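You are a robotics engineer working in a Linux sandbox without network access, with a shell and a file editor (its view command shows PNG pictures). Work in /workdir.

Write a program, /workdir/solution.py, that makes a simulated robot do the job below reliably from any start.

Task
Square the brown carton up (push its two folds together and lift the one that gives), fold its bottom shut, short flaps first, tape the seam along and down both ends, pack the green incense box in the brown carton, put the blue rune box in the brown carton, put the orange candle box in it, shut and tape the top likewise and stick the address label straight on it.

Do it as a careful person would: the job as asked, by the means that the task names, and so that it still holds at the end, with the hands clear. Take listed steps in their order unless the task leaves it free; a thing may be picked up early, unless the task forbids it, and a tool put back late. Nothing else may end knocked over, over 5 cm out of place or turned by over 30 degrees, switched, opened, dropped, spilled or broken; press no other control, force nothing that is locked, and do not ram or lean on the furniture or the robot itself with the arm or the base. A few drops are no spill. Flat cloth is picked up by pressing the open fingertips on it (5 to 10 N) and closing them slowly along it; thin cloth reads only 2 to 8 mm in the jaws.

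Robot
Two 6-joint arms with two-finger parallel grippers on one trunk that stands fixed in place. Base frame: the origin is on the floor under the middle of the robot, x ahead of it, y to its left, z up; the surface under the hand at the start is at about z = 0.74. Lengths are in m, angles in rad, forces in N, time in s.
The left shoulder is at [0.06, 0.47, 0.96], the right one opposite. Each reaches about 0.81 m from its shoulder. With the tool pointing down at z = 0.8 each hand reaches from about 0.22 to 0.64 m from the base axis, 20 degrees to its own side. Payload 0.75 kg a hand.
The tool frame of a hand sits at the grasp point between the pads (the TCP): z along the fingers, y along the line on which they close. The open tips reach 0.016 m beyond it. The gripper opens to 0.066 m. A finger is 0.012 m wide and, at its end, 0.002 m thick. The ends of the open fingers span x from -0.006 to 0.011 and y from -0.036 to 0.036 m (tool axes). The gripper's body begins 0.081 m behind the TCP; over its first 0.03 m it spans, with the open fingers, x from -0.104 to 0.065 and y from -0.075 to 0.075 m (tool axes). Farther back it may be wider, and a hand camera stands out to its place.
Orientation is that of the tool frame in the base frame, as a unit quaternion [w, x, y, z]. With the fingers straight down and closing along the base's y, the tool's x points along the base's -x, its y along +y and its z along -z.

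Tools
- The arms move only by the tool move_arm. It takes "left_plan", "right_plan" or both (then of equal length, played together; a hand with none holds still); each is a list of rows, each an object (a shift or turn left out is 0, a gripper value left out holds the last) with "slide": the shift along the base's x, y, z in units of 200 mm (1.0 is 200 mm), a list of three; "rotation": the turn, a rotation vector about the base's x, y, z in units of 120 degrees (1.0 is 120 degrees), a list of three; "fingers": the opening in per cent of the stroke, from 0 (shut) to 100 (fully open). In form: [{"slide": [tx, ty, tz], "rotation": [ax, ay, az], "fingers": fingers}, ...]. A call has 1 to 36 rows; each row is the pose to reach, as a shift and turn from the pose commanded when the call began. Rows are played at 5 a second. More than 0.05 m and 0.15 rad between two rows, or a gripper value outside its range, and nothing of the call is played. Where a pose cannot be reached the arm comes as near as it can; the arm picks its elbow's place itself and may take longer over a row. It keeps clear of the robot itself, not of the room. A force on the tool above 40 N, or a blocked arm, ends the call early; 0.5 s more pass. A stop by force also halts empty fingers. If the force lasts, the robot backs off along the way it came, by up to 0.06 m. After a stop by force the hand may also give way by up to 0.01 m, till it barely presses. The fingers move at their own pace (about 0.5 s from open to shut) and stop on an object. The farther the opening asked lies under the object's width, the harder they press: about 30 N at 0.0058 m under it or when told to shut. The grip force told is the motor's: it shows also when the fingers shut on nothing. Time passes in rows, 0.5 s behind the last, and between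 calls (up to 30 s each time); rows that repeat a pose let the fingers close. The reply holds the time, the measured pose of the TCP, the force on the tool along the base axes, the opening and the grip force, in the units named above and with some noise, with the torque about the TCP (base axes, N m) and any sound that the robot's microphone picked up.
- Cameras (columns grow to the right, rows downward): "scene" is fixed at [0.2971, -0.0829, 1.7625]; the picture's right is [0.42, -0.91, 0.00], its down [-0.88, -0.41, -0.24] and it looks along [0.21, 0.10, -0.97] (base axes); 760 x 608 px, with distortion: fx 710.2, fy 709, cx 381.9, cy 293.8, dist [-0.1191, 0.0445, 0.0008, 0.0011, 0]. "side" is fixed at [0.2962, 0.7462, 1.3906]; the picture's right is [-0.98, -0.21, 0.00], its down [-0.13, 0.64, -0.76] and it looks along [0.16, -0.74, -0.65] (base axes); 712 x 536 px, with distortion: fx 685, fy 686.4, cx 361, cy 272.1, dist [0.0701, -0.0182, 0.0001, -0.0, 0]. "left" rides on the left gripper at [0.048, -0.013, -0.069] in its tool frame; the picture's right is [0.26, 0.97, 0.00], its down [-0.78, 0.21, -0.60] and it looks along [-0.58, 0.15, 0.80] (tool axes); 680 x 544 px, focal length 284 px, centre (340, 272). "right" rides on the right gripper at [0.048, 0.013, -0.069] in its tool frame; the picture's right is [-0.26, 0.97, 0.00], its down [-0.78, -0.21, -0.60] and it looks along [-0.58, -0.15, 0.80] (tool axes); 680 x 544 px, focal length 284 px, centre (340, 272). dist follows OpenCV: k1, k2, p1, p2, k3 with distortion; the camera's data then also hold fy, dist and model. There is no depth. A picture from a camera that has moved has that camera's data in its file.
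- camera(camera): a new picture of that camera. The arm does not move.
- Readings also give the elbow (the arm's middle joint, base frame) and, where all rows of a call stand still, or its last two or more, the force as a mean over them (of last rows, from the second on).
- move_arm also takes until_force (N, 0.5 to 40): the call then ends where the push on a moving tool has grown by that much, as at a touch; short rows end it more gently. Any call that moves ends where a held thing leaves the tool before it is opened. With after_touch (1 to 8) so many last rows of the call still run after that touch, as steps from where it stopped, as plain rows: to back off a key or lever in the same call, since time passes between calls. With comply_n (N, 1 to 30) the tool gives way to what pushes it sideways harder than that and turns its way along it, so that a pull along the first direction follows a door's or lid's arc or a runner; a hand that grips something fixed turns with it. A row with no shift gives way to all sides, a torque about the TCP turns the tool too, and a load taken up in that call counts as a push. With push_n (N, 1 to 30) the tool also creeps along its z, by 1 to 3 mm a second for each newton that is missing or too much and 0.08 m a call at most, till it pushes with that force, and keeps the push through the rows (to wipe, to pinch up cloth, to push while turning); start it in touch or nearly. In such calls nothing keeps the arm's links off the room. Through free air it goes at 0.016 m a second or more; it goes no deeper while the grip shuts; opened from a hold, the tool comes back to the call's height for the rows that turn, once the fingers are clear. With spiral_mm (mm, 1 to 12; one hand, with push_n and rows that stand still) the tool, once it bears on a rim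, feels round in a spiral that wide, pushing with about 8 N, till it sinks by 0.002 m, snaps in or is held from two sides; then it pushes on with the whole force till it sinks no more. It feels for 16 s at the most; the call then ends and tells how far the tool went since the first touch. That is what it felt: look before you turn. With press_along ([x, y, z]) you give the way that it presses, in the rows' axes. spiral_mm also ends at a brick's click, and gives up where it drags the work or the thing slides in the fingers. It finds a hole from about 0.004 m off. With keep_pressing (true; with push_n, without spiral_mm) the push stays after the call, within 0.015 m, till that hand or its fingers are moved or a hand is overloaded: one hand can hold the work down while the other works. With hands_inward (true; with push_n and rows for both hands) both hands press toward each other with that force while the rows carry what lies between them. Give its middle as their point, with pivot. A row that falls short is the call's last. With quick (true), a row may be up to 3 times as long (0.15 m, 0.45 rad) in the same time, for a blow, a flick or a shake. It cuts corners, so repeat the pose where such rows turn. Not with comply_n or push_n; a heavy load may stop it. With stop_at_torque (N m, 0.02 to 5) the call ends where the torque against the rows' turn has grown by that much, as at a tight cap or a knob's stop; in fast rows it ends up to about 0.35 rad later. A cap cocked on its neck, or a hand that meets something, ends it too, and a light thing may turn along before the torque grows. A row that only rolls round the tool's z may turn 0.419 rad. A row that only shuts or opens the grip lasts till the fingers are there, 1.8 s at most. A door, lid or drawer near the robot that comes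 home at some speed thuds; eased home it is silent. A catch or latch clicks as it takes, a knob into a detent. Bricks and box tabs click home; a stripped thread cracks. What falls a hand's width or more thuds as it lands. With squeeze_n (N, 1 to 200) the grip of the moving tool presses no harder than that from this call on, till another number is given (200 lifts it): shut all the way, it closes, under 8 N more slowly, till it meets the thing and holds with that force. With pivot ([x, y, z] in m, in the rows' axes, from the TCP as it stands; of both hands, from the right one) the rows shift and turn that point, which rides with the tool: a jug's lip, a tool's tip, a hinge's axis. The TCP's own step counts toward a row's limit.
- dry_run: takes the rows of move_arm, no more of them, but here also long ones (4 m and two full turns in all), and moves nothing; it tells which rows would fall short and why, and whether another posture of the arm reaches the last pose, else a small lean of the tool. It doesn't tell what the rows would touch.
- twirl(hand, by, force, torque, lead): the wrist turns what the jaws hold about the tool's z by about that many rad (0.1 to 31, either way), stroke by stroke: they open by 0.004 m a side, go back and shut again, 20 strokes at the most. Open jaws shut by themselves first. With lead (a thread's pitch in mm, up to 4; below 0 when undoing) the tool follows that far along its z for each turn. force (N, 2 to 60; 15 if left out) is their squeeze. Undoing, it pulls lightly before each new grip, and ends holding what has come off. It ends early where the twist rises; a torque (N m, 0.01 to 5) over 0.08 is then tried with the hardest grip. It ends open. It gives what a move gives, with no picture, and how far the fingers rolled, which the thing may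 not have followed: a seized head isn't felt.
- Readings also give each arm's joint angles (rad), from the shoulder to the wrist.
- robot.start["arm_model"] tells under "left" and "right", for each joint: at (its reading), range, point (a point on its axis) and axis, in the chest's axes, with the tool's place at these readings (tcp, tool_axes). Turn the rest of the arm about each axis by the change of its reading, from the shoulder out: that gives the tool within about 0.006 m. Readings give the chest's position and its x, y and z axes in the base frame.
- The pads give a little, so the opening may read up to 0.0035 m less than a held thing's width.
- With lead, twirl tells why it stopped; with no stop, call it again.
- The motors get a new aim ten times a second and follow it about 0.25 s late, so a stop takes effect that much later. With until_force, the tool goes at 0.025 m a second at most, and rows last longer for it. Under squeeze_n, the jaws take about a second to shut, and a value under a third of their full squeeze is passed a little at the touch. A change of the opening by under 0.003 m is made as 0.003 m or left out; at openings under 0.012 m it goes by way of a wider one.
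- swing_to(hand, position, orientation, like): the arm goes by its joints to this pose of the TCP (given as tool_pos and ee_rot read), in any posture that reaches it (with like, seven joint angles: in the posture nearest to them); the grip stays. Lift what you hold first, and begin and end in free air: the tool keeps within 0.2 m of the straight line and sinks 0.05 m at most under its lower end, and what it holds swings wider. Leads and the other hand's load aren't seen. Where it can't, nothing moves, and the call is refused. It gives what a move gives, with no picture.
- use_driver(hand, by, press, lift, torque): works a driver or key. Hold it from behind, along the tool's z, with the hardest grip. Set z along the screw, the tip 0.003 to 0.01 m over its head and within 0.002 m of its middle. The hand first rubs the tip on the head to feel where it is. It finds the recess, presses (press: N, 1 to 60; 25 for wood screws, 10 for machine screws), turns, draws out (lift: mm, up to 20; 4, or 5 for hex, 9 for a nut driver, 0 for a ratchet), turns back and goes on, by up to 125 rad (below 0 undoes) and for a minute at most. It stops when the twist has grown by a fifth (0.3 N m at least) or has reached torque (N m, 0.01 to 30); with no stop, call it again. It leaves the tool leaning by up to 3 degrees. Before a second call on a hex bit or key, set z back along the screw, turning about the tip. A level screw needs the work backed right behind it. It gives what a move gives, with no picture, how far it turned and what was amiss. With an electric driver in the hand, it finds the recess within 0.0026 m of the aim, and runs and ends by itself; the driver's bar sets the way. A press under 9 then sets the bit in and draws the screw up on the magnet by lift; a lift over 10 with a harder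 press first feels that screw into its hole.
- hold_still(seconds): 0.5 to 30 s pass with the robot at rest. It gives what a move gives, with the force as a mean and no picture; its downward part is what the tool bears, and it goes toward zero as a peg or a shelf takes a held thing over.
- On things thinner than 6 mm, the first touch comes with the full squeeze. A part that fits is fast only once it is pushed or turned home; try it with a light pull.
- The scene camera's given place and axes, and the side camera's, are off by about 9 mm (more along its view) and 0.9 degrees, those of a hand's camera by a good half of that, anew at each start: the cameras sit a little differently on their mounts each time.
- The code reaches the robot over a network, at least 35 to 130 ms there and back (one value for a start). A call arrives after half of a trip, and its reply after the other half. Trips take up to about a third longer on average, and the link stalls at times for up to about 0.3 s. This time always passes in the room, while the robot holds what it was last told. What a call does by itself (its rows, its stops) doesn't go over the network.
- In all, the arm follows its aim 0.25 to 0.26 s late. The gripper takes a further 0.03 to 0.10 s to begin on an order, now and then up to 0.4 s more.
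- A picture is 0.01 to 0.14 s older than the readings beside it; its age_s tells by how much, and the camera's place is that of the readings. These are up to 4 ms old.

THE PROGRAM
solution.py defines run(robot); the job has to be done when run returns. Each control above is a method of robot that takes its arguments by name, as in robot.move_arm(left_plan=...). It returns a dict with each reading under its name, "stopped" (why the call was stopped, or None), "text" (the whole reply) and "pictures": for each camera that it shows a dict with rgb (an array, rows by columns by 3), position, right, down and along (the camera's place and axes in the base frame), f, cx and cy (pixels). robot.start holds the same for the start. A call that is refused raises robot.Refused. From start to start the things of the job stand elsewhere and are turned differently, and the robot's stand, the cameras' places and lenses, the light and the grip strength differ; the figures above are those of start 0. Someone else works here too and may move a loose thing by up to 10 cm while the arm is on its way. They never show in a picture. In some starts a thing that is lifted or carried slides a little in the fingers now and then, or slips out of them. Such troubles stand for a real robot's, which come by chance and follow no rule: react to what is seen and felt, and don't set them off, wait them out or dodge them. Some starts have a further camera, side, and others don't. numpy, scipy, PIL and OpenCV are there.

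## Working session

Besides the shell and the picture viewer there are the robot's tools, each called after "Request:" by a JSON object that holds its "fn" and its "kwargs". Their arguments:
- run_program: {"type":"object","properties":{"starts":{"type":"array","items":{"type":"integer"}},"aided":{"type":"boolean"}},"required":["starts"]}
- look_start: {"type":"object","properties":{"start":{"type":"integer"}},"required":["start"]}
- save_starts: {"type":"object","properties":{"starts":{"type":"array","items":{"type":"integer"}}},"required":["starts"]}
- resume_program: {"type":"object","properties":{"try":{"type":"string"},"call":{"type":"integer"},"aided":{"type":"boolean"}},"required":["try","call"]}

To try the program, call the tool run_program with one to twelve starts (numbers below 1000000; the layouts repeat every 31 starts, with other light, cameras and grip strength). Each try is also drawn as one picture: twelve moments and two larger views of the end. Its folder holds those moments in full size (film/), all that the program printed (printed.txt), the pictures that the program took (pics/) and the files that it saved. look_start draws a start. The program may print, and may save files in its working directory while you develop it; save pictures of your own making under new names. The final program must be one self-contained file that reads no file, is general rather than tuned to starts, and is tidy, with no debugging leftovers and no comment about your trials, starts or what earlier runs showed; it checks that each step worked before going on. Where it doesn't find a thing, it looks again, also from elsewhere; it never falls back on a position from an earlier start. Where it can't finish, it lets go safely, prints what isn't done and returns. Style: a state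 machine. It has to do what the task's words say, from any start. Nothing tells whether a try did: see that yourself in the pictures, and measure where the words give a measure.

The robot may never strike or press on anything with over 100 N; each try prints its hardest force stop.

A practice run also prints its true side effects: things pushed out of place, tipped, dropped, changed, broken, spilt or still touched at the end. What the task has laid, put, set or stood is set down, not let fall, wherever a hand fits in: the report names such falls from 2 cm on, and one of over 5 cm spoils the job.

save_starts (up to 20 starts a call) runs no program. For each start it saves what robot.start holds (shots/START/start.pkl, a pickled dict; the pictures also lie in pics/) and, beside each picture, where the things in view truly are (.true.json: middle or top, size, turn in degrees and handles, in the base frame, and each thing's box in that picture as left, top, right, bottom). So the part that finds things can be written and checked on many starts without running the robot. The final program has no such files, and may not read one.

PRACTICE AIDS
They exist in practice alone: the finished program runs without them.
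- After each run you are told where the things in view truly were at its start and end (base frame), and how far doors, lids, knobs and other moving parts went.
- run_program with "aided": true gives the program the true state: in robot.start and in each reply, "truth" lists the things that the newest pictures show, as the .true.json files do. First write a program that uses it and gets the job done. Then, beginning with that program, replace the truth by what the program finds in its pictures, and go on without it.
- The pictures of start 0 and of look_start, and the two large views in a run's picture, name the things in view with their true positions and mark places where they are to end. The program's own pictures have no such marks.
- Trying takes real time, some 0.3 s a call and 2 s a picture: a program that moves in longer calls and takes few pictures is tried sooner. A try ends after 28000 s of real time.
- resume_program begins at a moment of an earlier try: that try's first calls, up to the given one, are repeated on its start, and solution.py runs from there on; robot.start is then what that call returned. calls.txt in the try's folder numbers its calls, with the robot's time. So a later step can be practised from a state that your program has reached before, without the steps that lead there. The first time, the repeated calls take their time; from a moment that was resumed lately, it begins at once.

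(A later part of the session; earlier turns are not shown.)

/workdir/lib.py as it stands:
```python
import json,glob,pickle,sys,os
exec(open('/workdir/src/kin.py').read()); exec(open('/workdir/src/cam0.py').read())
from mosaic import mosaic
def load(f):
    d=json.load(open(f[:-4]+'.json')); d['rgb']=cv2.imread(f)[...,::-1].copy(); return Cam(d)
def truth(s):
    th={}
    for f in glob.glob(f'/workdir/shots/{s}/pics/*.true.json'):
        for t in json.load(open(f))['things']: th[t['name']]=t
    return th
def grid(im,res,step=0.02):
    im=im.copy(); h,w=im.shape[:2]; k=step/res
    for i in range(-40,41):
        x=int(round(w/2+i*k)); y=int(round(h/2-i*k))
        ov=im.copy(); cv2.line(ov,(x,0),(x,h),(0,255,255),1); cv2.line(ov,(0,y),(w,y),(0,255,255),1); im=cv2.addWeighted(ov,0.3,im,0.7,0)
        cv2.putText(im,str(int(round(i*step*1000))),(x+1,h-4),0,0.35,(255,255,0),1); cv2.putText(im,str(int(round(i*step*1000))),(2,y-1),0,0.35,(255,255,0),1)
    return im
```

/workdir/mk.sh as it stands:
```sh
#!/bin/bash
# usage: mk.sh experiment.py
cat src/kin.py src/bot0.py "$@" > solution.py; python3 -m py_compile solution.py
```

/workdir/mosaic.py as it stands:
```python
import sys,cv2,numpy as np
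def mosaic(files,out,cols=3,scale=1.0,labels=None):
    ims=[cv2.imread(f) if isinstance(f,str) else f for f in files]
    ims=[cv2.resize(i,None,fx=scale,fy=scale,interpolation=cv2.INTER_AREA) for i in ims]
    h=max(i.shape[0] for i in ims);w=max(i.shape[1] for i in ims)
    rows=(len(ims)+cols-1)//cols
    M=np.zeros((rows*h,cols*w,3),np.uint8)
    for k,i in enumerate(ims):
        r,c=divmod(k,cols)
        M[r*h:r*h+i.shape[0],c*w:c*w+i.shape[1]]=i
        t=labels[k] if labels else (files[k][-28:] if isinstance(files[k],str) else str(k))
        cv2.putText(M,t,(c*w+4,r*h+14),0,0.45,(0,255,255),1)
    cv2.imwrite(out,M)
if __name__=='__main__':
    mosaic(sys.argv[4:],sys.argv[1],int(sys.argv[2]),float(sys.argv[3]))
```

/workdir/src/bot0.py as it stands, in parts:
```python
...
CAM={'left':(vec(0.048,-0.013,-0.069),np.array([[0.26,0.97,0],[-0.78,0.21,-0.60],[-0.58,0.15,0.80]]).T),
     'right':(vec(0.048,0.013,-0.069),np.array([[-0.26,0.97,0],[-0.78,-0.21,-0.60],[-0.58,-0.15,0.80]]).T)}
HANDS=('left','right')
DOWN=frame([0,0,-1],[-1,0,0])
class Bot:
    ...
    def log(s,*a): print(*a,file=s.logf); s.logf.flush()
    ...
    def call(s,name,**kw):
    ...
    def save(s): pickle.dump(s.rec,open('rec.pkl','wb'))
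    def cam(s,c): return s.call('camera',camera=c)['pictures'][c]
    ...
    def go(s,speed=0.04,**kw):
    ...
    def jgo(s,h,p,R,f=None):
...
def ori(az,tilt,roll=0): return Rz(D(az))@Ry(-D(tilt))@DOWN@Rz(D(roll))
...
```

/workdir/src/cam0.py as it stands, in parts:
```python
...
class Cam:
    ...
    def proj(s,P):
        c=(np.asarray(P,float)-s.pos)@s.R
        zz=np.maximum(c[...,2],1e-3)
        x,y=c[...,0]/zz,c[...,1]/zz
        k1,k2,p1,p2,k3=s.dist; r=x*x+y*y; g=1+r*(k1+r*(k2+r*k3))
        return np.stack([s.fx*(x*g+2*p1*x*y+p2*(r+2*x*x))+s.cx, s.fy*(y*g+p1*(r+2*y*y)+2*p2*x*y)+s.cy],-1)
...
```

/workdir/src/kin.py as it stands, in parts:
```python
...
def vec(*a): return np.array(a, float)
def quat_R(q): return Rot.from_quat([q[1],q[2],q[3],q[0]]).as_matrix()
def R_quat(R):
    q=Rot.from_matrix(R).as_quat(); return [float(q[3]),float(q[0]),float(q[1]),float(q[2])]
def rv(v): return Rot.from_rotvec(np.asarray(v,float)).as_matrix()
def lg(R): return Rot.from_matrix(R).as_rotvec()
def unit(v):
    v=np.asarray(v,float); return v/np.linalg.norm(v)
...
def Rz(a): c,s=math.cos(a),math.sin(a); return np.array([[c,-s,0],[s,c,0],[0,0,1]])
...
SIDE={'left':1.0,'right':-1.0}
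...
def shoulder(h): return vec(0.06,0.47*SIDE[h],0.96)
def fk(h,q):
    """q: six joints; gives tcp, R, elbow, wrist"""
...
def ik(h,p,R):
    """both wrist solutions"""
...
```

```bash
cd /workdir; python3 - <<'E'
from lib import *
def jac(h,q):
    p,R,_,_=fk(h,q); J=np.zeros((6,6))
    for i in range(6):
        d=q.copy(); d[i]+=1e-6; p2,R2,_,_=fk(h,d); J[:3,i]=(p2-p)/1e-6; J[3:,i]=lg(R2@R.T)/1e-6
    return J
for run in('006_start6','006_start13','005_start6'):
  rec=pickle.load(open(f'runs/{run}/rec.pkl','rb'))
  for h in('left','right'):
    E=[];DQ=[];T=[];prev=None
    for name,kw,r,cmd in rec:
        if name!='move_arm': continue
        if r['stopped']: break
        q=np.array(r[h+'_joint angles'])[[0,1,3,4,5,6]]
        qm=min(ik(h,r[h+'_tool_pos'],quat_R(r[h+'_ee_rot'])),key=lambda a:abs(a-q).sum())
        qc=min(ik(h,*cmd[h]),key=lambda a:abs(a-q).sum())
        if prev is not None:
            E.append(qc-qm); DQ.append(q-prev); T.append(jac(h,q).T@np.r_[r[h+'_wrist_force'],r[h+'_wrist_torque']])
        prev=q
    E=np.array(E);DQ=np.array(DQ);T=np.array(T)
    print(run,h)
    for j in range(6):
        P=DQ[:,j]>0.004;N=DQ[:,j]<-0.004
        k=np.polyfit(E[:,j],T[:,j],1)
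        if '005' in run: print('  j',j,'K',round(-k[0],1)); continue
        print('  j',j,'pos %.1f+-%.1f  neg %.1f+-%.1f mrad'%(E[P,j].mean()*1e3,E[P,j].std()*1e3,E[N,j].mean()*1e3,E[N,j].std()*1e3),'K %.1f off %.2f res %.2f'%(-k[0],k[1],np.std(T[:,j]-np.polyval(k,E[:,j]))))
E
```

```text
006_start6 left
  j 0 pos 16.6+-4.8  neg 4.7+-4.4 mrad K 28.9 off 0.32 res 0.34
  j 1 pos 8.9+-8.9  neg -4.3+-14.9 mrad K -8.1 off 0.28 res 0.52
  j 2 pos 14.4+-12.2  neg -4.3+-10.2 mrad K 102.5 off 0.83 res 1.62
  j 3 pos -23.4+-18.9  neg -32.4+-11.8 mrad K 2.1 off -0.05 res 0.16
  j 4 pos -13.5+-12.7  neg -21.1+-15.0 mrad K -25.9 off 0.78 res 1.25
  j 5 pos 29.5+-15.0  neg 19.1+-13.5 mrad K 0.8 off 0.01 res 0.09
006_start6 right
  j 0 pos 13.1+-6.4  neg 3.8+-3.9 mrad K 35.3 off 0.22 res 0.31
  j 1 pos 9.3+-6.1  neg -9.9+-5.7 mrad K -18.5 off 0.34 res 0.55
  j 2 pos 7.0+-7.9  neg -15.6+-8.1 mrad K 123.7 off -0.44 res 1.42
  j 3 pos -18.2+-8.2  neg -23.5+-12.9 mrad K -3.5 off 0.08 res 0.20
  j 4 pos -1.4+-13.4  neg -10.1+-12.0 mrad K -39.8 off 0.16 res 1.20
  j 5 pos 27.1+-13.8  neg 12.5+-9.6 mrad K 2.6 off 0.05 res 0.08
006_start13 left
  j 0 pos 15.7+-5.3  neg 3.6+-4.8 mrad K 37.8 off 0.35 res 0.36
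  j 1 pos 6.3+-8.6  neg -9.0+-15.0 mrad K -1.0 off 0.29 res 0.43
  j 2 pos 11.1+-10.2  neg -6.4+-9.7 mrad K 99.9 off 0.50 res 1.60
  j 3 pos -18.1+-15.9  neg -28.4+-11.0 mrad K 3.4 off -0.09 res 0.17
  j 4 pos -10.0+-11.2  neg -16.0+-13.0 mrad K -23.2 off 0.58 res 1.26
  j 5 pos 24.4+-13.5  neg 19.0+-17.6 mrad K 0.4 off 0.01 res 0.06
006_start13 right
  j 0 pos 16.1+-5.5  neg 3.8+-4.2 mrad K 32.0 off 0.33 res 0.30
  j 1 pos 10.4+-5.8  neg -10.4+-6.2 mrad K -3.9 off 0.39 res 0.61
  j 2 pos 9.7+-9.3  neg -11.3+-8.1 mrad K 114.0 off -0.02 res 1.47
  j 3 pos -21.1+-8.9  neg -29.7+-13.4 mrad K -3.9 off 0.12 res 0.17
  j 4 pos -8.5+-15.2  neg -13.2+-14.0 mrad K -27.3 off 0.20 res 1.23
  j 5 pos 31.4+-16.0  neg 17.2+-10.1 mrad K 1.2 off 0.03 res 0.05
005_start6 left
  j 0 K 77.4
  j 1 K 244.9
  j 2 K 240.9
  j 3 K 9.3
  j 4 K 92.4
  j 5 K 5.4
005_start6 right
  j 0 K 71.1
  j 1 K 135.2
  j 2 K 185.2
  j 3 K 27.3
  j 4 K 186.6
  j 5 K 5.5
```

```bash
cd /workdir; cat >> src/bot0.py <<'E'
def swing(b,h,p,R,like=None):
    kw={} if like is None else {'like':[float(x) for x in np.insert(like,2,0)]}
    b.cmd[h]=(np.array(p,float),R)
    return b.call('swing_to',hand=h,position=[float(x) for x in p],orientation=R_quat(R),**kw)
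E
cat > ex/e4.py <<'E'
def run(robot):
    b=Bot(robot); rng=np.random.default_rng(1)
    for h in HANDS: swing(b,h,vec(0.35,0.28*SIDE[h],1.0),ori(-40*SIDE[h],20))
    b.log(b.last['text'])
    for i in range(32):
        kw={}
        for h in HANDS:
            s=SIDE[h]
            if i%4==0: kw[h]=(vec(rng.uniform(0.3,0.5),s*rng.uniform(0.15,0.35),rng.uniform(0.92,1.05)),ori(-s*rng.uniform(10,70),rng.uniform(0,45),rng.uniform(-40,40)))
            else: kw[h]=(b.cmd[h][0]+rng.normal(0,0.015,3)*[1,1,0.7],rv(rng.normal(0,0.06,3))@b.cmd[h][1])
        b.go(speed=0.03 if i%2 else 0.008,**kw)
    for h in HANDS:
        s=SIDE[h]; o=[k for k in HANDS if k!=h][0]
        b.go(**{o:(vec(0.3,-0.5*s,1.05),DOWN)})
        b.cam('scene')
        for az,tilt,roll in[(0,0,0),(-50,0,0),(-90,0,0),(-50,30,0),(-80,45,0),(-50,10,90),(-50,10,-90),(-10,30,0),(-50,60,0)]:
            R=ori(az*s,tilt,roll*s); c,C=CAM[h]
            p=vec(0.44,0.02*s,0.75)-R@C@unit([0,-0.35,1])*(0.29)-R@c
            if b.jgo(h,p,R): b.cam(h)
    b.save()
E
./mk.sh ex/e4.py
```

```text
(no output)
```

Request:
{"fn": "run_program", "kwargs": {"starts": [6,37], "aided": true}}

```text
start 6: the program ran to its end; ended at 114 s after 74 calls; force stops 0; side effects: none; picture: runs/007_start6/film.png
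truly, at the start (base frame, m): brown carton middle [0.465, 0.035, 0.742], turned -90.0 degrees; green incense box middle [0.488, 0.293, 0.762], turned -78.0 degrees; brown carton inside top [0.42, 0.035, 0.818], turned -90.0 degrees; blue rune box middle [0.417, -0.432, 0.765], turned -78.0 degrees; orange candle box middle [0.508, -0.388, 0.774], turned -67.0 degrees; address label middle [0.622, 0.315, 0.824], turned -81.0 degrees; brown carton back bottom flap middle [0.376, -0.115, 0.751], turned to 0.0 degrees (shut 90.0, open 0.0); brown carton left bottom flap middle [0.38, 0.07, 0.748], turned to 0.0 degrees (shut 90.0, open 0.0); brown carton front bottom flap middle [0.376, 0.035, 0.742], turned to 0.0 degrees (shut 90.0, open 0.0); brown carton back wall middle [0.465, -0.115, 0.751], turned to 178.0 degrees (shut 90.0, open 0.0); brown carton left wall middle [0.465, 0.07, 0.748], turned to 2.0 degrees (shut 90.0, open 0.0); brown carton left top flap middle [0.55, 0.07, 0.748], turned to 0.0 degrees (shut 90.0, open 0.0); brown carton back top flap middle [0.554, -0.115, 0.751], turned to 0.0 degrees (shut 90.0, open 0.0); brown carton front top flap middle [0.554, 0.035, 0.742], turned to 0.0 degrees (shut 90.0, open 0.0); order board middle [0.587, 0.309, 0.744], turned -81.0 degrees
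truly, at the end (base frame, m): brown carton middle [0.465, 0.035, 0.742], turned -90.0 degrees; green incense box middle [0.488, 0.293, 0.762], turned -78.0 degrees; brown carton inside top [0.42, 0.035, 0.818], turned -90.0 degrees; blue rune box middle [0.417, -0.432, 0.765], turned -78.0 degrees; orange candle box middle [0.508, -0.388, 0.774], turned -67.0 degrees; address label middle [0.622, 0.315, 0.824], turned -81.0 degrees; brown carton right bottom flap middle [0.38, -0.15, 0.744], turned to -0.0 degrees (shut 90.0, open 0.0); brown carton back bottom flap middle [0.376, -0.115, 0.751], turned to 0.0 degrees (shut 90.0, open 0.0); brown carton right wall middle [0.465, -0.15, 0.744], turned to 2.0 degrees (shut 90.0, open 0.0); brown carton back wall middle [0.465, -0.115, 0.751], turned to 178.0 degrees (shut 90.0, open 0.0); brown carton front bottom flap middle [0.376, 0.035, 0.742], turned to 0.0 degrees (shut 90.0, open 0.0); brown carton left bottom flap middle [0.38, 0.07, 0.748], turned to 0.0 degrees (shut 90.0, open 0.0); brown carton back top flap middle [0.554, -0.115, 0.751], turned to 0.0 degrees (shut 90.0, open 0.0); brown carton left wall middle [0.465, 0.07, 0.748], turned to 2.0 degrees (shut 90.0, open 0.0); order board middle [0.587, 0.309, 0.744], turned -81.0 degrees; brown carton front top flap middle [0.554, 0.035, 0.742], turned to 0.0 degrees (shut 90.0, open 0.0)
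truly, parts that move: brown carton back bottom flap turns from 90 (shut) to 0 (open) degrees: 0 at the start, 0 to 0 on the way, 0 at the end; brown carton left bottom flap turns from 90 (shut) to 0 (open) degrees: 0 at the start, 0 to 0 on the way, 0 at the end; brown carton front bottom flap turns from 90 (shut) to 0 (open) degrees: 0 at the start, 0 to 0 on the way, 0 at the end; brown carton back wall turns from 90 (shut) to 0 (open) degrees: 178 at the start, 178 to 178 on the way, 178 at the end; brown carton left wall turns from 90 (shut) to 0 (open) degrees: 2 at the start, 2 to 2 on the way, 2 at the end; brown carton left top flap turns from 90 (shut) to 0 (open) degrees: 0 at the start, 0 to 0 on the way, 0 at the end; brown carton back top flap turns from 90 (shut) to 0 (open) degrees: 0 at the start, 0 to 0 on the way, 0 at the end; brown carton front top flap turns from 90 (shut) to 0 (open) degrees: 0 at the start, 0 to 0 on the way, 0 at the end

start 37: the program ran to its end; ended at 116 s after 74 calls; force stops 0; side effects: none; picture: runs/007_start37/film.png
truly, at the start (base frame, m): brown carton middle [0.465, 0.035, 0.742], turned -90.0 degrees; green incense box middle [0.488, 0.293, 0.762], turned -78.0 degrees; brown carton inside top [0.42, 0.035, 0.818], turned -90.0 degrees; blue rune box middle [0.417, -0.432, 0.765], turned -78.0 degrees; orange candle box middle [0.508, -0.388, 0.774], turned -67.0 degrees; address label middle [0.622, 0.315, 0.824], turned -81.0 degrees; brown carton left bottom flap middle [0.38, 0.07, 0.748], turned to 0.0 degrees (shut 90.0, open 0.0); brown carton front bottom flap middle [0.376, 0.035, 0.742], turned to 0.0 degrees (shut 90.0, open 0.0); brown carton left wall middle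 [0.465, 0.07, 0.748], turned to 2.0 degrees (shut 90.0, open 0.0); brown carton back bottom flap middle [0.376, -0.115, 0.751], turned to 0.0 degrees (shut 90.0, open 0.0); brown carton back wall middle [0.465, -0.115, 0.751], turned to 178.0 degrees (shut 90.0, open 0.0); brown carton left top flap middle [0.55, 0.07, 0.748], turned to 0.0 degrees (shut 90.0, open 0.0); brown carton front top flap middle [0.554, 0.035, 0.742], turned to 0.0 degrees (shut 90.0, open 0.0); brown carton back top flap middle [0.554, -0.115, 0.751], turned to 0.0 degrees (shut 90.0, open 0.0); order board middle [0.587, 0.309, 0.744], turned -81.0 degrees; label feeder middle [0.647, 0.319, 0.786], turned -81.0 degrees
truly, at the end (base frame, m): brown carton middle [0.465, 0.035, 0.742], turned -90.0 degrees; green incense box middle [0.488, 0.293, 0.762], turned -78.0 degrees; brown carton inside top [0.42, 0.035, 0.818], turned -90.0 degrees; blue rune box middle [0.417, -0.432, 0.765], turned -78.0 degrees; orange candle box middle [0.508, -0.388, 0.774], turned -67.0 degrees; address label middle [0.622, 0.315, 0.824], turned -81.0 degrees; brown carton right bottom flap middle [0.38, -0.15, 0.744], turned to -0.0 degrees (shut 90.0, open 0.0); brown carton back bottom flap middle [0.376, -0.115, 0.751], turned to 0.0 degrees (shut 90.0, open 0.0); brown carton right wall middle [0.465, -0.15, 0.744], turned to 2.0 degrees (shut 90.0, open 0.0); brown carton back wall middle [0.465, -0.115, 0.751], turned to 178.0 degrees (shut 90.0, open 0.0); brown carton front bottom flap middle [0.376, 0.035, 0.742], turned to 0.0 degrees (shut 90.0, open 0.0); brown carton left bottom flap middle [0.38, 0.07, 0.748], turned to 0.0 degrees (shut 90.0, open 0.0); brown carton back top flap middle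 [0.554, -0.115, 0.751], turned to 0.0 degrees (shut 90.0, open 0.0); brown carton left wall middle [0.465, 0.07, 0.748], turned to 2.0 degrees (shut 90.0, open 0.0); order board middle [0.587, 0.309, 0.744], turned -81.0 degrees; brown carton front top flap middle [0.554, 0.035, 0.742], turned to 0.0 degrees (shut 90.0, open 0.0)
truly, parts that move: brown carton left bottom flap turns from 90 (shut) to 0 (open) degrees: 0 at the start, 0 to 0 on the way, 0 at the end; brown carton front bottom flap turns from 90 (shut) to 0 (open) degrees: 0 at the start, 0 to 0 on the way, 0 at the end; brown carton left wall turns from 90 (shut) to 0 (open) degrees: 2 at the start, 2 to 2 on the way, 2 at the end; brown carton back bottom flap turns from 90 (shut) to 0 (open) degrees: 0 at the start, 0 to 0 on the way, 0 at the end; brown carton back wall turns from 90 (shut) to 0 (open) degrees: 178 at the start, 178 to 178 on the way, 178 at the end; brown carton left top flap turns from 90 (shut) to 0 (open) degrees: 0 at the start, 0 to 0 on the way, 0 at the end; brown carton front top flap turns from 90 (shut) to 0 (open) degrees: 0 at the start, 0 to 0 on the way, 0 at the end; brown carton back top flap turns from 90 (shut) to 0 (open) degrees: 0 at the start, 0 to 0 on the way, 0 at the end
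```

```bash
cd /workdir; cat > an1.py <<'E'
from lib import *
for run in sys.argv[1:]:
  rec=pickle.load(open(f'runs/{run}/rec.pkl','rb'))
  for h in('left','right'):
    E=[];DQ=[];prev=None
    for name,kw,r,cmd in rec[:34]:
        if name!='move_arm': continue
        q=np.array(r[h+'_joint angles'])[[0,1,3,4,5,6]]
        qm=min(ik(h,r[h+'_tool_pos'],quat_R(r[h+'_ee_rot'])),key=lambda a:abs(a-q).sum())
        qc=min(ik(h,*cmd[h]),key=lambda a:abs(a-q).sum())
        if prev is not None: E.append(qc-qm); DQ.append(q-prev)
        prev=q
    E=np.array(E);DQ=np.array(DQ)
    print(run,h,' | '.join('%.1f+-%.1f / %.1f+-%.1f'%(E[DQ[:,j]>0.01,j].mean()*1e3,E[DQ[:,j]>0.01,j].std()*1e3,E[DQ[:,j]<-0.01,j].mean()*1e3,E[DQ[:,j]<-0.01,j].std()*1e3) for j in range(6)))
    if h=='left' and run.endswith('6'):
        for e,d in zip(E[:12],DQ): print('    ',np.round(e*1e3),np.round(d*1e3))
E
python3 an1.py 007_start6 007_start37; d=runs/007_start6;  python3 mosaic.py v/m.png 5 0.55 $(ls $d/pics/*.png | grep -v 000_ | head -20)
```

```text
007_start6 left 6.9+-2.3 / -4.0+-3.9 | -4.3+-2.4 / -20.3+-7.6 | -0.6+-3.2 / -20.0+-2.5 | 4.4+-4.9 / -5.9+-4.1 | 2.5+-3.1 / -4.6+-3.5 | 9.1+-5.3 / -6.7+-4.7
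     [  7. -19.  -0.  -5.  -3.  11.] [ 20.   0.  14. -35.  -3.  17.]
     [  7. -25.   4.   7.  -9.   8.] [114. -79. 107.   5. -39. 117.]
     [  9. -19.  -3.  -7.  -6.  17.] [105. -29.  29. -40. -77.  74.]
     [  9.  -3. -22. -14.  -3.  18.] [ -67.   22. -227. -211. -199. 1227.]
     [ -5.  -6.  -2.  10.  -6. -12.] [ -42.    4.   21.  148.  -52. -138.]
     [ -4. -23.  -2.  -3.   1.  -3.] [ -24.  -31.   42.   49.   11. -161.]
     [ -5.  -5. -19.  -5.  -0.   0.] [-38.  27. -19.  18.  20. -19.]
     [  6.  -2. -23.   2.   6. -12.] [  202.   149.  -286.   -44.   419. -1066.]
     [ -2.  -3. -23.  -5.   2.  12.] [ -9.  75. -72. -19. -10.  17.]
     [ -7.  -8. -15.   5.  -1.  -7.] [  -1.  223. -260.   43.  195.  -37.]
     [ -6. -34.   4.   8.  -7. -10.] [-23. -17.  63.  54. -55. -97.]
     [  7. -19. -19.  -3.   7.  11.] [  66.  -12. -138. -174.  223.  164.]
007_start6 right 4.5+-3.1 / -4.1+-2.5 | -2.8+-2.7 / -21.1+-3.3 | -2.9+-2.2 / -21.4+-4.0 | 3.9+-4.4 / -2.5+-5.5 | 3.0+-4.1 / -4.1+-3.6 | 5.5+-6.3 / -8.3+-5.8
007_start37 left 6.5+-2.8 / -6.3+-5.0 | -2.9+-4.3 / -19.2+-8.1 | -0.3+-5.5 / -19.7+-4.6 | 9.3+-8.2 / -4.3+-5.3 | 3.2+-3.7 / -6.0+-5.6 | 6.5+-6.4 / -12.8+-9.7
007_start37 right 6.0+-3.2 / -4.3+-3.4 | -2.8+-4.5 / -20.9+-6.1 | -2.4+-4.6 / -20.2+-3.3 | 4.1+-4.4 / -2.9+-4.2 | 1.9+-3.9 / -5.6+-4.2 | 7.1+-6.3 / -8.3+-4.9
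```

View /workdir/v/m.png

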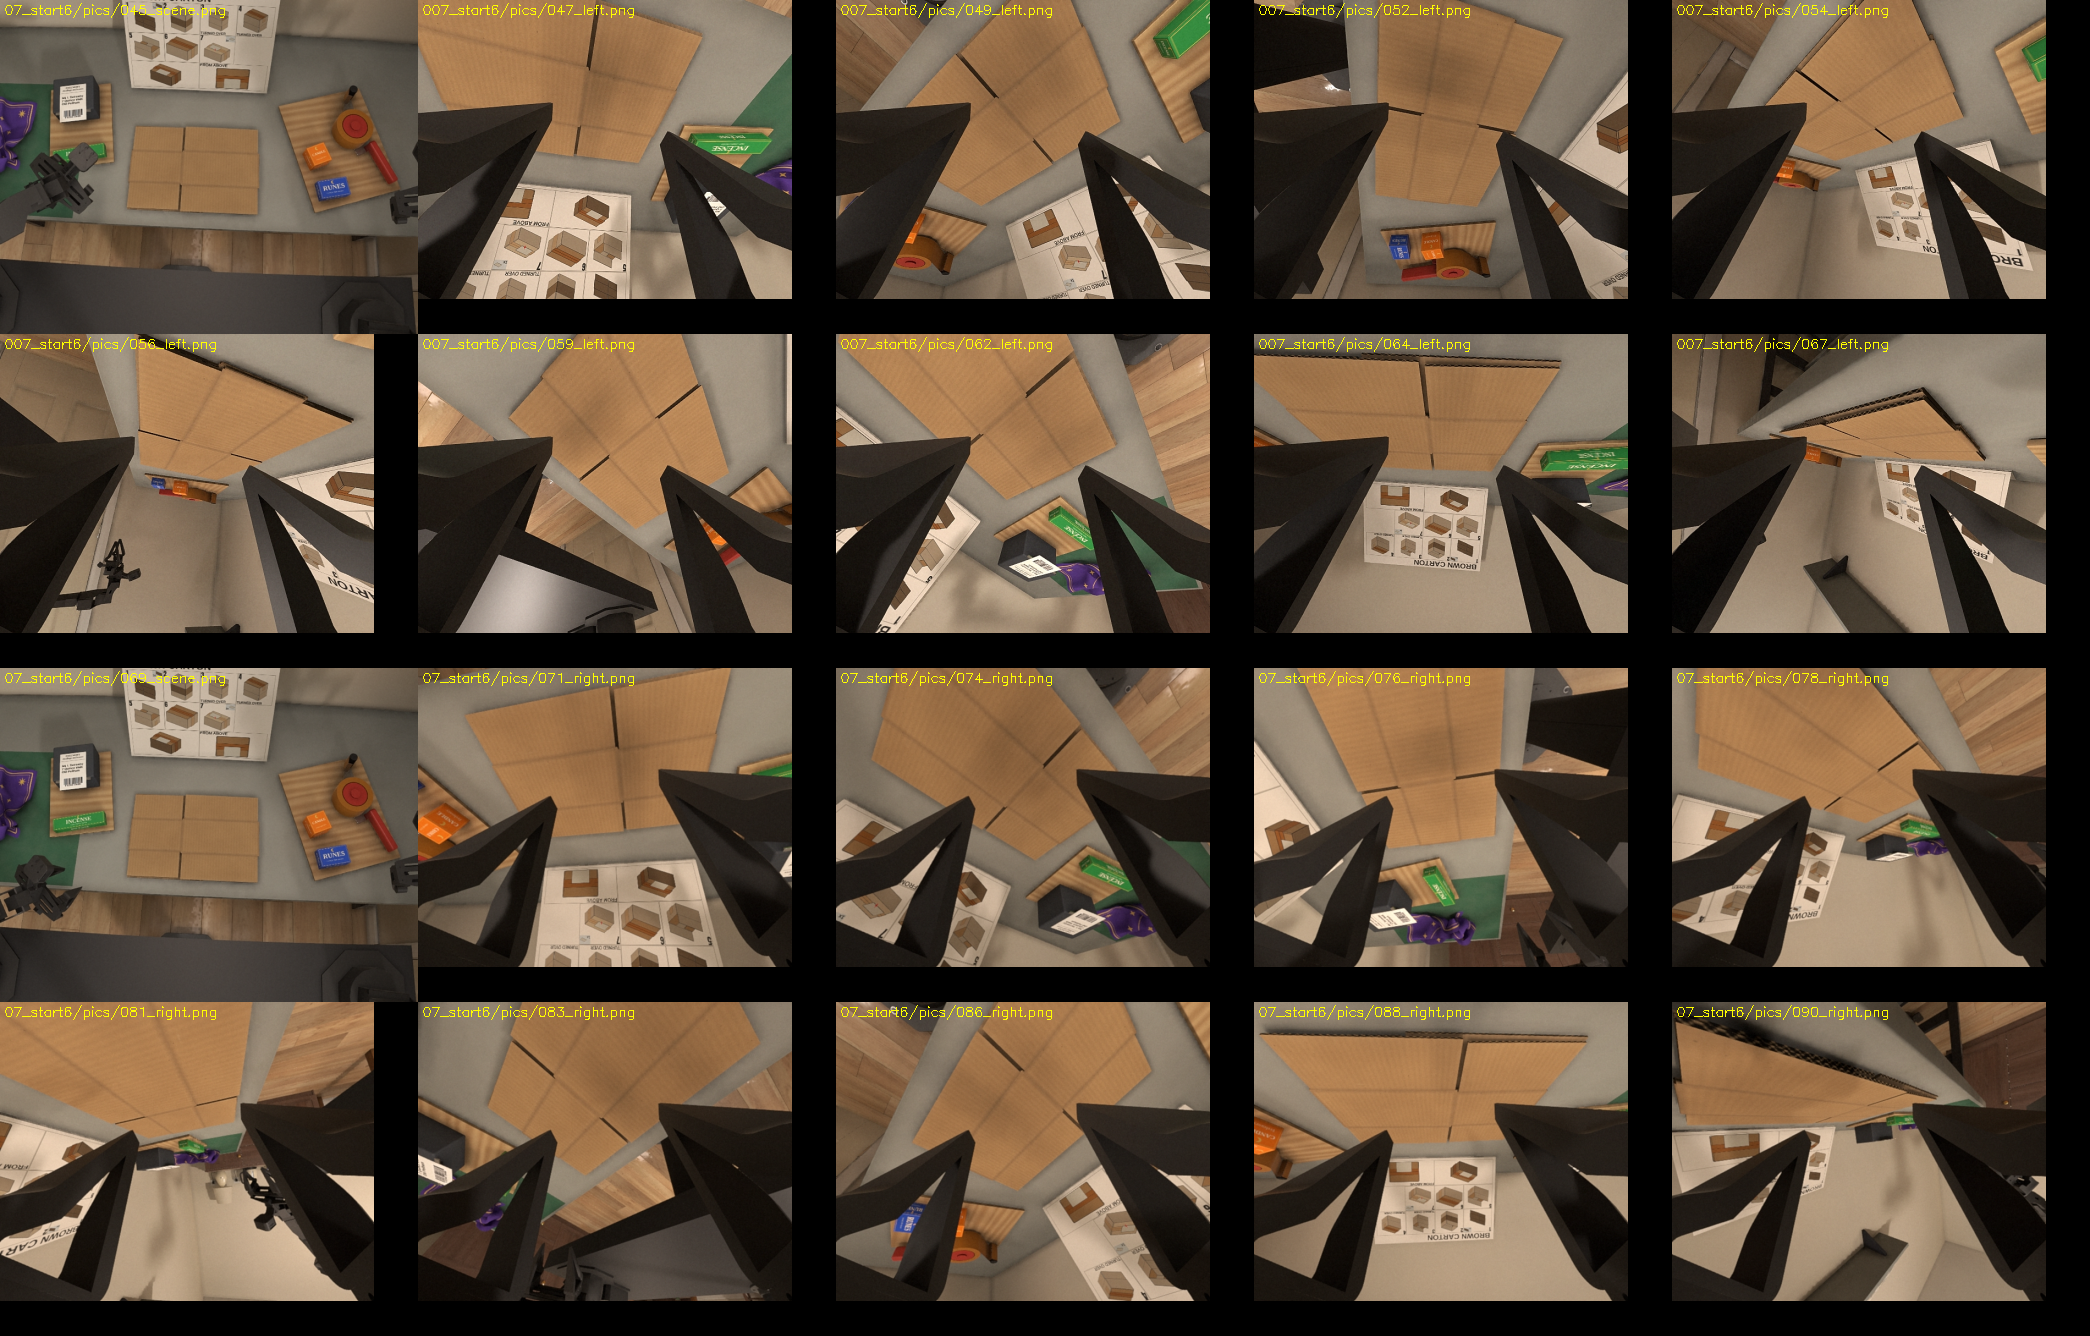

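```bash
cd /workdir; cat > an2.py <<'E'
from lib import *
from scipy.optimize import least_squares
from scipy import ndimage
def flat_segs(cx,cy):
    yl,ym,yr=cy+0.11,cy-0.04,cy-0.26; zt,zl=0.7527,0.7472; S=[]
    def poly(P):
        for a,b in zip(P,P[1:]): S.append((vec(*a),vec(*b)))
    a,b=0.1265,0.1225
    poly([(cx-a,ym-0.003,zt),(cx-a,yr+0.003,zt)]); poly([(cx-0.05,yr,zt),(cx+0.05,yr,zt)]); poly([(cx+a,yr+0.003,zt),(cx+a,ym-0.003,zt)])
    poly([(cx+b,ym+0.006,zt),(cx+b,yl-0.006,zl)]); poly([(cx+0.045,yl,zl),(cx-0.045,yl,zl)]); poly([(cx-b,yl-0.006,zl),(cx-b,ym+0.006,zt)])
    for s in(1,-1):
        A=[(cx+s*0.06,ym-0.002,zt),(cx+s*0.12,ym-0.002,zt)]; poly(A[::-s])
    return S
def rect_segs(c,size,yaw,z):
    R=Rz(math.radians(yaw)); P=[vec(c[0],c[1],z)+R@vec(a*size[0]/2,b*size[1]/2,0) for a,b in[(-1,-1),(1,-1),(1,1),(-1,1),(-1,-1)]]
    return list(zip(P,P[1:]))
def fit(C,S,show=None):
    im=C.rgb.astype(np.float32); f=cv2.GaussianBlur(im[...,0]-im[...,2],(0,0),0.8); V=cv2.erode(im.max(2),np.ones((3,3)))
    p0,R0=C.pos.copy(),C.R.copy(); x=np.zeros(6)
    P=[];T=[];I=[]
    for a,b in S:
        n=max(4,int(np.linalg.norm(b-a)/0.005))
        for t in np.linspace(0.05,0.95,n): P.append(a+(b-a)*t); T.append(unit(b-a)); I.append(np.cross(Z,unit(b-a)))
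    P,T,I=map(np.array,(P,T,I))
    def setx(x): C.pos=p0+x[:3]; C.R=rv(x[3:])@R0
    for rad in(40,30,20,12,8,5,3,3):
        setx(x); uv=C.proj(P); t=C.proj(P+T*1e-3)-uv; t/=np.linalg.norm(t,axis=1)[:,None]; n=t[:,::-1]*[1,-1]
        n*=np.sign(((C.proj(P+I*1e-3)-uv)*n).sum(1))[:,None]
        s=np.arange(-rad-2,rad+2.1,0.5); Q=uv[:,None]+n[:,None]*s[None,:,None]
        F=ndimage.map_coordinates(f,[Q[...,1],Q[...,0]],order=1,cval=np.nan); g=np.nan_to_num(F[:,4:]-F[:,:-4],nan=0); k=g.argmax(1); d=s[2:-2][k]
        E=uv+n*d[:,None]; Vo=ndimage.map_coordinates(V,[(E-n*8)[:,1],(E-n*8)[:,0]],order=1)
        ok=(g.max(1)>15)&(Vo>45)&(((P-C.pos)@C.R[:,2])>0.05)
        def res(x):
            setx(x); return np.r_[((C.proj(P[ok])-E[ok])*n[ok]).sum(1),x[:3]/0.01,x[3:]/0.1]
        o=least_squares(res,x,loss='cauchy',f_scale=max(0.7,rad/6),x_scale=[.01]*3+[.03]*3); x=o.x
    setx(x)
    im=C.rgb[...,::-1].copy()
    for u in C.proj(P): cv2.circle(im,tuple(int(round(v)) for v in np.clip(u,-9,999)),1,(0,255,0),-1)
    return x,(abs(o.fun[:-6])<1.2).mean(),ok.sum(),im,p0,R0
if __name__=='__main__':
  for run in sys.argv[1:]:
    rec=pickle.load(open(f'runs/{run}/rec.pkl','rb')); th=truth(6)
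    S=flat_segs(0.465,0.035)+rect_segs([0.587,0.309],[0.19,0.26],-81,0.749)+rect_segs([0.552,-0.464],[0.27,0.34],-73,0.749)
    files=[f for f in sorted(glob.glob(f'runs/{run}/pics/*.png')) if '/000_' not in f]
    cams=[(kw['camera'],rec[i-1][2] if rec[i-1][0]!='camera' else None) for i,(n,kw,r,c) in enumerate(rec) if n=='camera']
    ims=[];out=[]
    for f,(h,r) in zip(files,cams):
        C=load(f); x,inl,n,im,p0,R0=fit(C,S); ims.append(im)
        if h=='scene': print(f[-13:],np.round(x[:3]*1e3),np.round(np.degrees(x[3:]),1),round(inl,2),n); continue
        p=np.array(r[h+'_tool_pos']); R=quat_R(r[h+'_ee_rot']); dR=rv(x[3:]); dt=C.pos+dR@(p-p0)-p
        print(f[-13:],'tcp err',np.round(dt*1e3),'rot base',np.round(np.degrees(x[3:]),1),'tool',np.round(np.degrees(R.T@x[3:]),1),round(inl,2),n,np.round(np.array(r[h+'_joint angles'])[[0,1,3,4,5,6]],2))
        out.append((h,r,C.pos,C.R,p0,R0,inl,n))
    pickle.dump(out,open(f'v/{run}_cams.pkl','wb'))
    mosaic(ims,'v/m.png',5,0.55)
E
python3 an2.py 007_start37 007_start6
```

```text
045_scene.png [3. 0. 7.] [ 0.9  0.1 -0.5] 0.98 590
/047_left.png tcp err [ 2. -3. -1.] rot base [ 2.4 -2.1 -1.6] tool [-2.4 -2.1  1.5] 0.87 193 [ 0.92  1.    0.33 -0.    1.84  0.92]
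/049_left.png tcp err [0. 0. 3.] rot base [ 2.  -2.4 -2.3] tool [-3.2  0.   2.2] 0.86 329 [0.89 0.81 0.72 0.   1.65 0.02]
/052_left.png tcp err [ 3. -0.  1.] rot base [ 2.1 -2.3 -2.2] tool [-2.3  2.1  2.1] 0.99 301 [ 0.84  0.83  0.64  0.    1.7  -0.72]
/054_left.png tcp err [ 6. -1.  4.] rot base [ 1.6 -1.4 -5.1] tool [0.4 0.3 5.5] 0.77 327 [ 0.89  0.18  2.   -0.02  0.48  0.03]
/056_left.png tcp err [-6. -4. -6.] rot base [ 2.  -2.1 -5.6] tool [2.2 1.6 5.7] 0.88 355 [ 0.43  0.29  2.1   1.23  0.66 -1.96]
/059_left.png tcp err [-26. -18.   4.] rot base [ 6.7 -8.5 -2.1] tool [-0.3 10.4  3.7] 0.58 212 [ 0.79  0.58  1.13  0.02  1.29 -1.65]
/062_left.png tcp err [ 1. -4. -3.] rot base [ 2.4 -3.4 -2.3] tool [ 0.3 -3.8  2.9] 0.87 204 [ 0.93  0.65  0.98 -0.01  1.36  1.63]
/064_left.png tcp err [-3. -6.  8.] rot base [ 1.3 -2.8 -4.1] tool [ 0.4 -2.7  4.3] 0.92 244 [ 1.23  0.43  1.62 -0.56  0.94  1.36]
/067_left.png tcp err [-16. -15.   0.] rot base [ 1.1 -1.1 -5.5] tool [3.8 0.2 4.2] 0.89 310 [ 0.91  0.39  2.58  0.02 -0.85  0.  ]
069_scene.png [4. 1. 7.] [ 0.9  0.1 -0.5] 0.98 590
071_right.png tcp err [ 4. -3. -4.] rot base [-1.6 -1.   5.5] tool [ 1.7 -1.1 -5.4] 0.94 204 [0.93 1.05 0.22 0.   1.9  0.92]
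074_right.png tcp err [ 4.  1. -5.] rot base [-1.5 -0.9  5.9] tool [ 1.9  0.5 -5.8] 0.83 241 [0.89 0.82 0.7  0.   1.66 0.02]
076_right.png tcp err [-2.  4. -7.] rot base [-1.5 -1.7  5.4] tool [ 1.8  1.6 -5.3] 0.98 218 [ 0.84  0.83  0.67 -0.    1.68 -0.73]
078_right.png tcp err [ 4.  2. -4.] rot base [-2.8 -2.6  6.5] tool [ 0.3  0.4 -7.6] 0.89 239 [ 0.88  0.17  2.   -0.02  0.48  0.03]
081_right.png tcp err [-5.  8. -5.] rot base [-1.4 -4.2  5.3] tool [-0.6  0.7 -6.8] 0.92 245 [ 0.42  0.29  2.09  1.23  0.66 -1.96]
083_right.png tcp err [-3.  4. -6.] rot base [-2.2 -1.6  6.2] tool [-0.7  1.6 -6.5] 0.99 163 [ 0.79  0.58  1.12  0.02  1.29 -1.66]
086_right.png tcp err [ 4. -4. -5.] rot base [-2.4 -1.5  6.1] tool [ 0.9 -1.8 -6.5] 0.97 243 [ 0.93  0.65  0.98 -0.01  1.36  1.62]
088_right.png tcp err [ 8.  0. -0.] rot base [-4.  -1.6  5.8] tool [ 0.9 -1.1 -7.1] 1.0 223 [ 1.23  0.43  1.62 -0.56  0.94  1.36]
090_right.png tcp err [  -48. -4639.   -59.] rot base [ 5.9 -1.9 37.9] tool [-33.6  -5.6 -17.9] 0.88 342 [ 0.9   0.39  2.59  0.03 -0.86  0.  ]
045_scene.png [ 4. -5.  8.] [-1.   0.7  0.4] 0.94 548
/047_left.png tcp err [ 7. -5. -9.] rot base [ 2.7 -2.9 -1.6] tool [-2.7 -2.9  1.5] 0.9 197 [0.92 1.02 0.29 0.   1.86 0.92]
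/049_left.png tcp err [ 2. -6. -5.] rot base [ 1.9 -2.9 -2.3] tool [-3.5 -0.4  2.2] 0.89 298 [ 0.89  0.82  0.7  -0.    1.66  0.02]
/052_left.png tcp err [-0. -6. -7.] rot base [ 1.8 -2.5 -2.3] tool [-2.6  1.8  2.2] 1.0 296 [ 0.84  0.84  0.65 -0.    1.69 -0.72]
/054_left.png tcp err [  1. -13.  -2.] rot base [ 2.  -2.9 -4.6] tool [-1.  -0.4  5.7] 0.9 320 [ 0.88  0.18  1.99 -0.01  0.49  0.02]
/056_left.png tcp err [ -7. -13.  -7.] rot base [ 1.7 -2.1 -5.5] tool [2.1 1.3 5.6] 0.9 365 [ 0.42  0.3   2.09  1.24  0.66 -1.96]
/059_left.png tcp err [-3. -5. -7.] rot base [ 2.3 -2.4 -3.1] tool [0.2 2.8 3.6] 0.99 223 [ 0.8   0.58  1.12  0.02  1.29 -1.65]
/062_left.png tcp err [ 9. -3. -7.] rot base [ 2.9 -3.3 -2.6] tool [-0.1 -4.   3.2] 0.96 217 [ 0.93  0.65  0.99 -0.01  1.35  1.63]
/064_left.png tcp err [  6. -11.   5.] rot base [ 1.6 -3.2 -4. ] tool [ 0.1 -3.   4.4] 0.95 227 [ 1.23  0.43  1.61 -0.56  0.94  1.36]
/067_left.png tcp err [115. 358. -36.] rot base [ -5.2  -2.5 -33.8] tool [29.5 -5.6 16.6] 0.86 335 [ 0.91  0.39  2.58  0.04 -0.84 -0.01]
069_scene.png [ 5. -5.  8.] [-0.9  0.7  0.3] 0.95 584
071_right.png tcp err [ 3. -2. -1.] rot base [-1.6 -0.7  5.5] tool [ 1.7 -0.8 -5.5] 0.94 215 [0.93 1.03 0.26 0.   1.88 0.92]
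074_right.png tcp err [3. 0. 1.] rot base [-1.4 -0.6  6. ] tool [ 1.6  0.6 -5.9] 0.86 236 [0.89 0.83 0.68 0.   1.67 0.02]
076_right.png tcp err [-2.  2. -1.] rot base [-1.5 -1.3  5.5] tool [ 1.5  1.7 -5.4] 0.96 223 [ 0.84  0.83  0.66 -0.    1.68 -0.73]
078_right.png tcp err [ 1. -1.  1.] rot base [-2.8 -2.5  6.7] tool [ 0.1  0.5 -7.7] 0.9 238 [ 0.89  0.18  2.   -0.02  0.48  0.03]
081_right.png tcp err [-5.  3. -2.] rot base [-1.4 -4.2  5.4] tool [-0.6  0.7 -6.9] 0.88 244 [ 0.43  0.29  2.1   1.23  0.66 -1.96]
083_right.png tcp err [-3.  1. -1.] rot base [-2.3 -1.5  6.3] tool [-0.9  1.6 -6.6] 0.97 172 [ 0.8   0.58  1.12  0.02  1.29 -1.65]
086_right.png tcp err [ 3. -3.  1.] rot base [-2.2 -1.5  6.3] tool [ 0.7 -1.6 -6.6] 0.97 282 [ 0.93  0.65  0.98 -0.01  1.36  1.63]
088_right.png tcp err [3. 1. 4.] rot base [-3.9 -1.5  6. ] tool [ 0.7 -1.  -7.2] 0.94 268 [ 1.23  0.43  1.61 -0.56  0.94  1.36]
090_right.png tcp err [ 51.   6. -33.] rot base [-3.6 -9.4  2.9] tool [ 2.5 -3.2 -9.7] 0.69 167 [ 0.9   0.39  2.58  0.02 -0.85  0.  ]
```

```bash
cd /workdir; cat > an3.py <<'E'
from lib import *
from scipy.optimize import least_squares
def axes(h,q):
    m=-SIDE[h]; A=[];O=[]
    R=Rz(m*q[0]); A.append(m*Z);O.append(shoulder(h)); A.append(R@Y);O.append(shoulder(h))
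    p,RT,e,w=fk(h,q); A.append(R@Y);O.append(e); f=unit(w-e); A.append(m*f);O.append(w)
    A.append(rv(f*m*q[3])@R@Y);O.append(w); A.append(m*RT[:,2]);O.append(w)
    return np.array(A),np.array(O),p,RT,e,w
def grav(h,q):
    A,O,p,R,e,w=axes(h,q); s=shoulder(h)
    M=[(0.8,s+(e-s)*0.7,1),(0.32,e+(w-e)*0.35,2),(0.41,e+(w-e)*0.8,3),(0.1,w+R[:,2]*0.04,4),(0.55,w+R[:,2]*0.1-R[:,0]*0.01,5)]
    return np.array([sum(np.cross(c-O[j],-9.81*m*Z)@A[j] for m,c,k in M if k>=j) for j in range(6)])
if __name__=='__main__':
 for run in sys.argv[1:]:
  D=pickle.load(open(f'v/{run}_cams.pkl','rb'))
  for h in('left','right'):
    obs=[]
    for hh,r,cp,cR,p0,R0,inl,n in D:
        if hh!=h or inl<0.75 or np.linalg.norm(cp-p0)>0.022: continue
        q=np.array(r[h+'_joint angles'])[[0,1,3,4,5,6]]; p,R=np.array(r[h+'_tool_pos']),quat_R(r[h+'_ee_rot'])
        obs.append((q,R.T@(p0-p),R.T@R0,cp,cR,grav(h,q),p,R))
    def res(x,w):
        r=[]
        for q,c,C,cp,cR,g,pr,Rr in obs:
            p,R,_,_=fk(h,q+x[:6]+g*np.r_[0,x[12:14],0,0,0]); p1,R1,_,_=fk(h,q); p=p-p1+pr; R=R@R1.T@Rr
            r+=list((p+x[14:17]+R@(c+x[6:9])-cp)/0.001)+list(lg(R@rv(x[9:12])@C@cR.T)/0.003)
        return np.r_[r,x/w]
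    for w in (np.r_[[0.1]*6,[0.004]*3,[0.007]*3,[1e-6]*2,[1e-6]*3],np.r_[[0.1]*6,[0.004]*3,[0.007]*3,[1e-2]*2,[1e-6]*3],np.r_[[0.1]*6,[0.004]*3,[0.007]*3,[1e-2]*2,[1e-2]*3]):
        o=least_squares(res,np.zeros(17),args=(w,),loss='soft_l1',x_scale=w); x=o.x; f=o.fun[:-17].reshape(-1,6)
        print(run,h,len(obs),'dq',np.round(np.degrees(x[:6]),1),'cam',np.round(x[6:9]*1e3,1),np.round(np.degrees(x[9:12]),1),'g',np.round(x[12:14]*1e3,1),'b',np.round(x[14:]*1e3),'rms mm %.1f deg %.2f'%(f[:,:3].std(),np.degrees(f[:,3:].std()*0.003)))
E
python3 an3.py 007_start37 007_start6
```

```text
007_start37 left 8 dq [ 1.2  0.9 -1.2 -3.6  0.5 -1.3] cam [ 1.1  0.5 -2.8] [ 0.4 -0.  -0. ] g [0. 0.] b [ 0. -0.  0.] rms mm 2.8 deg 0.35
007_start37 left 8 dq [ 1.2 -0.3 -0.5 -3.6  0.5 -1.3] cam [ 1.4  0.6 -2.7] [ 0.3  0.  -0. ] g [ 2.5 -3.9] b [ 0. -0.  0.] rms mm 2.9 deg 0.36
007_start37 left 8 dq [ 1.3 -1.1  0.4 -3.6  0.3 -1.2] cam [ 2.9  0.5 -0.6] [ 0.3 -0.1 -0. ] g [ 3.5 -5.1] b [ 3. -2.  2.] rms mm 2.8 deg 0.36
007_start37 right 8 dq [ 0.5  0.1  0.  -1.8  0.4 -5.4] cam [-4.9 -1.4  5.1] [ 0.3 -0.  -0. ] g [-0. -0.] b [0. 0. 0.] rms mm 1.2 deg 0.24
007_start37 right 8 dq [ 0.6  0.4  0.2 -1.8  0.5 -5.4] cam [-5.  -1.4  5. ] [ 0.3 -0.  -0. ] g [-0.7 -1.4] b [0. 0. 0.] rms mm 1.2 deg 0.25
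007_start37 right 8 dq [ 0.5 -0.2  0.5 -1.8  0.4 -5.5] cam [-4.4 -1.6  5.4] [ 0.3 -0.1 -0. ] g [-0.1 -0.6] b [ 0.  2. -0.] rms mm 1.2 deg 0.24
007_start6 left 8 dq [ 1.3  1.  -1.3 -3.6  0.3 -1.3] cam [-4.2 -2.2  4.1] [-0.  -0.4  0. ] g [0. 0.] b [ 0. -0. -0.] rms mm 1.3 deg 0.20
007_start6 left 8 dq [ 1.3  0.7 -1.3 -3.6  0.3 -1.3] cam [-4.1 -2.1  4.2] [-0.  -0.4  0. ] g [0.7 0.2] b [ 0. -0. -0.] rms mm 1.3 deg 0.20
007_start6 left 8 dq [ 1.6 -0.4 -0.8 -3.7  0.4 -1. ] cam [-3.8 -2.6  3.5] [-0.  -0.4  0. ] g [1.7 1.4] b [ 4. -1. -3.] rms mm 1.2 deg 0.19
007_start6 right 8 dq [ 0.5  0.1 -0.  -1.7  0.5 -5.6] cam [-3.5 -0.3 -0.7] [ 0.1  0.1 -0. ] g [ 0. -0.] b [0. 0. 0.] rms mm 1.2 deg 0.24
007_start6 right 8 dq [ 0.5 -0.   0.5 -1.7  0.5 -5.6] cam [-3.4 -0.4 -0.6] [ 0.1  0.  -0. ] g [ 0.3 -3.4] b [0. 0. 0.] rms mm 1.2 deg 0.25
007_start6 right 8 dq [ 0.5 -0.6  0.8 -1.7  0.4 -5.6] cam [-2.8 -0.5 -0.3] [ 0.1  0.  -0. ] g [ 0.9 -2.1] b [ 1.  2. -1.] rms mm 1.2 deg 0.24
```

```bash
cd /workdir; cat > ex/e5.py <<'E'
def run(robot):
    b=Bot(robot); t=b.truth['brown carton left wall']['centre']
    for h in HANDS: swing(b,h,vec(0.3,0.5*SIDE[h],1.05),DOWN)
    b.call('hold_still',seconds=0.5); b.cam('scene')
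    for h in HANDS:
        s=SIDE[h]
        for az,tilt,roll in[(-20,0,0),(-50,0,0),(-90,0,0),(-50,30,0),(-80,35,0),(-50,10,90),(-50,10,-90),(-10,30,0)]:
            R=ori(az*s,tilt,roll*s); c,C=CAM[h]
            p=vec(t[0]-0.025,t[1]-0.11+0.06*s,0.75)-R@C@unit([0,-0.35,1])*(0.29)-R@c
            if b.jgo(h,p,R): b.cam(h)
        b.go(**{h:(vec(0.3,0.5*s,1.05),DOWN)})
    b.save()
E
./mk.sh ex/e5.py
python3 - <<'E'
s=open('/workdir/an2.py').read()
s=s.replace("th=truth(6)","th=truth(int(run.split('start')[1])%31); th.update({t['name']:t for r in rec for t in r[2].get('truth',[])})")
s=s.replace("S=flat_segs(0.465,0.035)+rect_segs([0.587,0.309],[0.19,0.26],-81,0.749)+rect_segs([0.552,-0.464],[0.27,0.34],-73,0.749)","S=flat_segs(*th['brown carton']['centre'][:2])+sum((rect_segs(th[n]['centre'],th[n]['size'],th[n]['yaw'],0.749) for n in('order board','tape gun board') if n in th),[])")
open('/workdir/an2.py','w').write(s)
E
```

```text
(no output)
```

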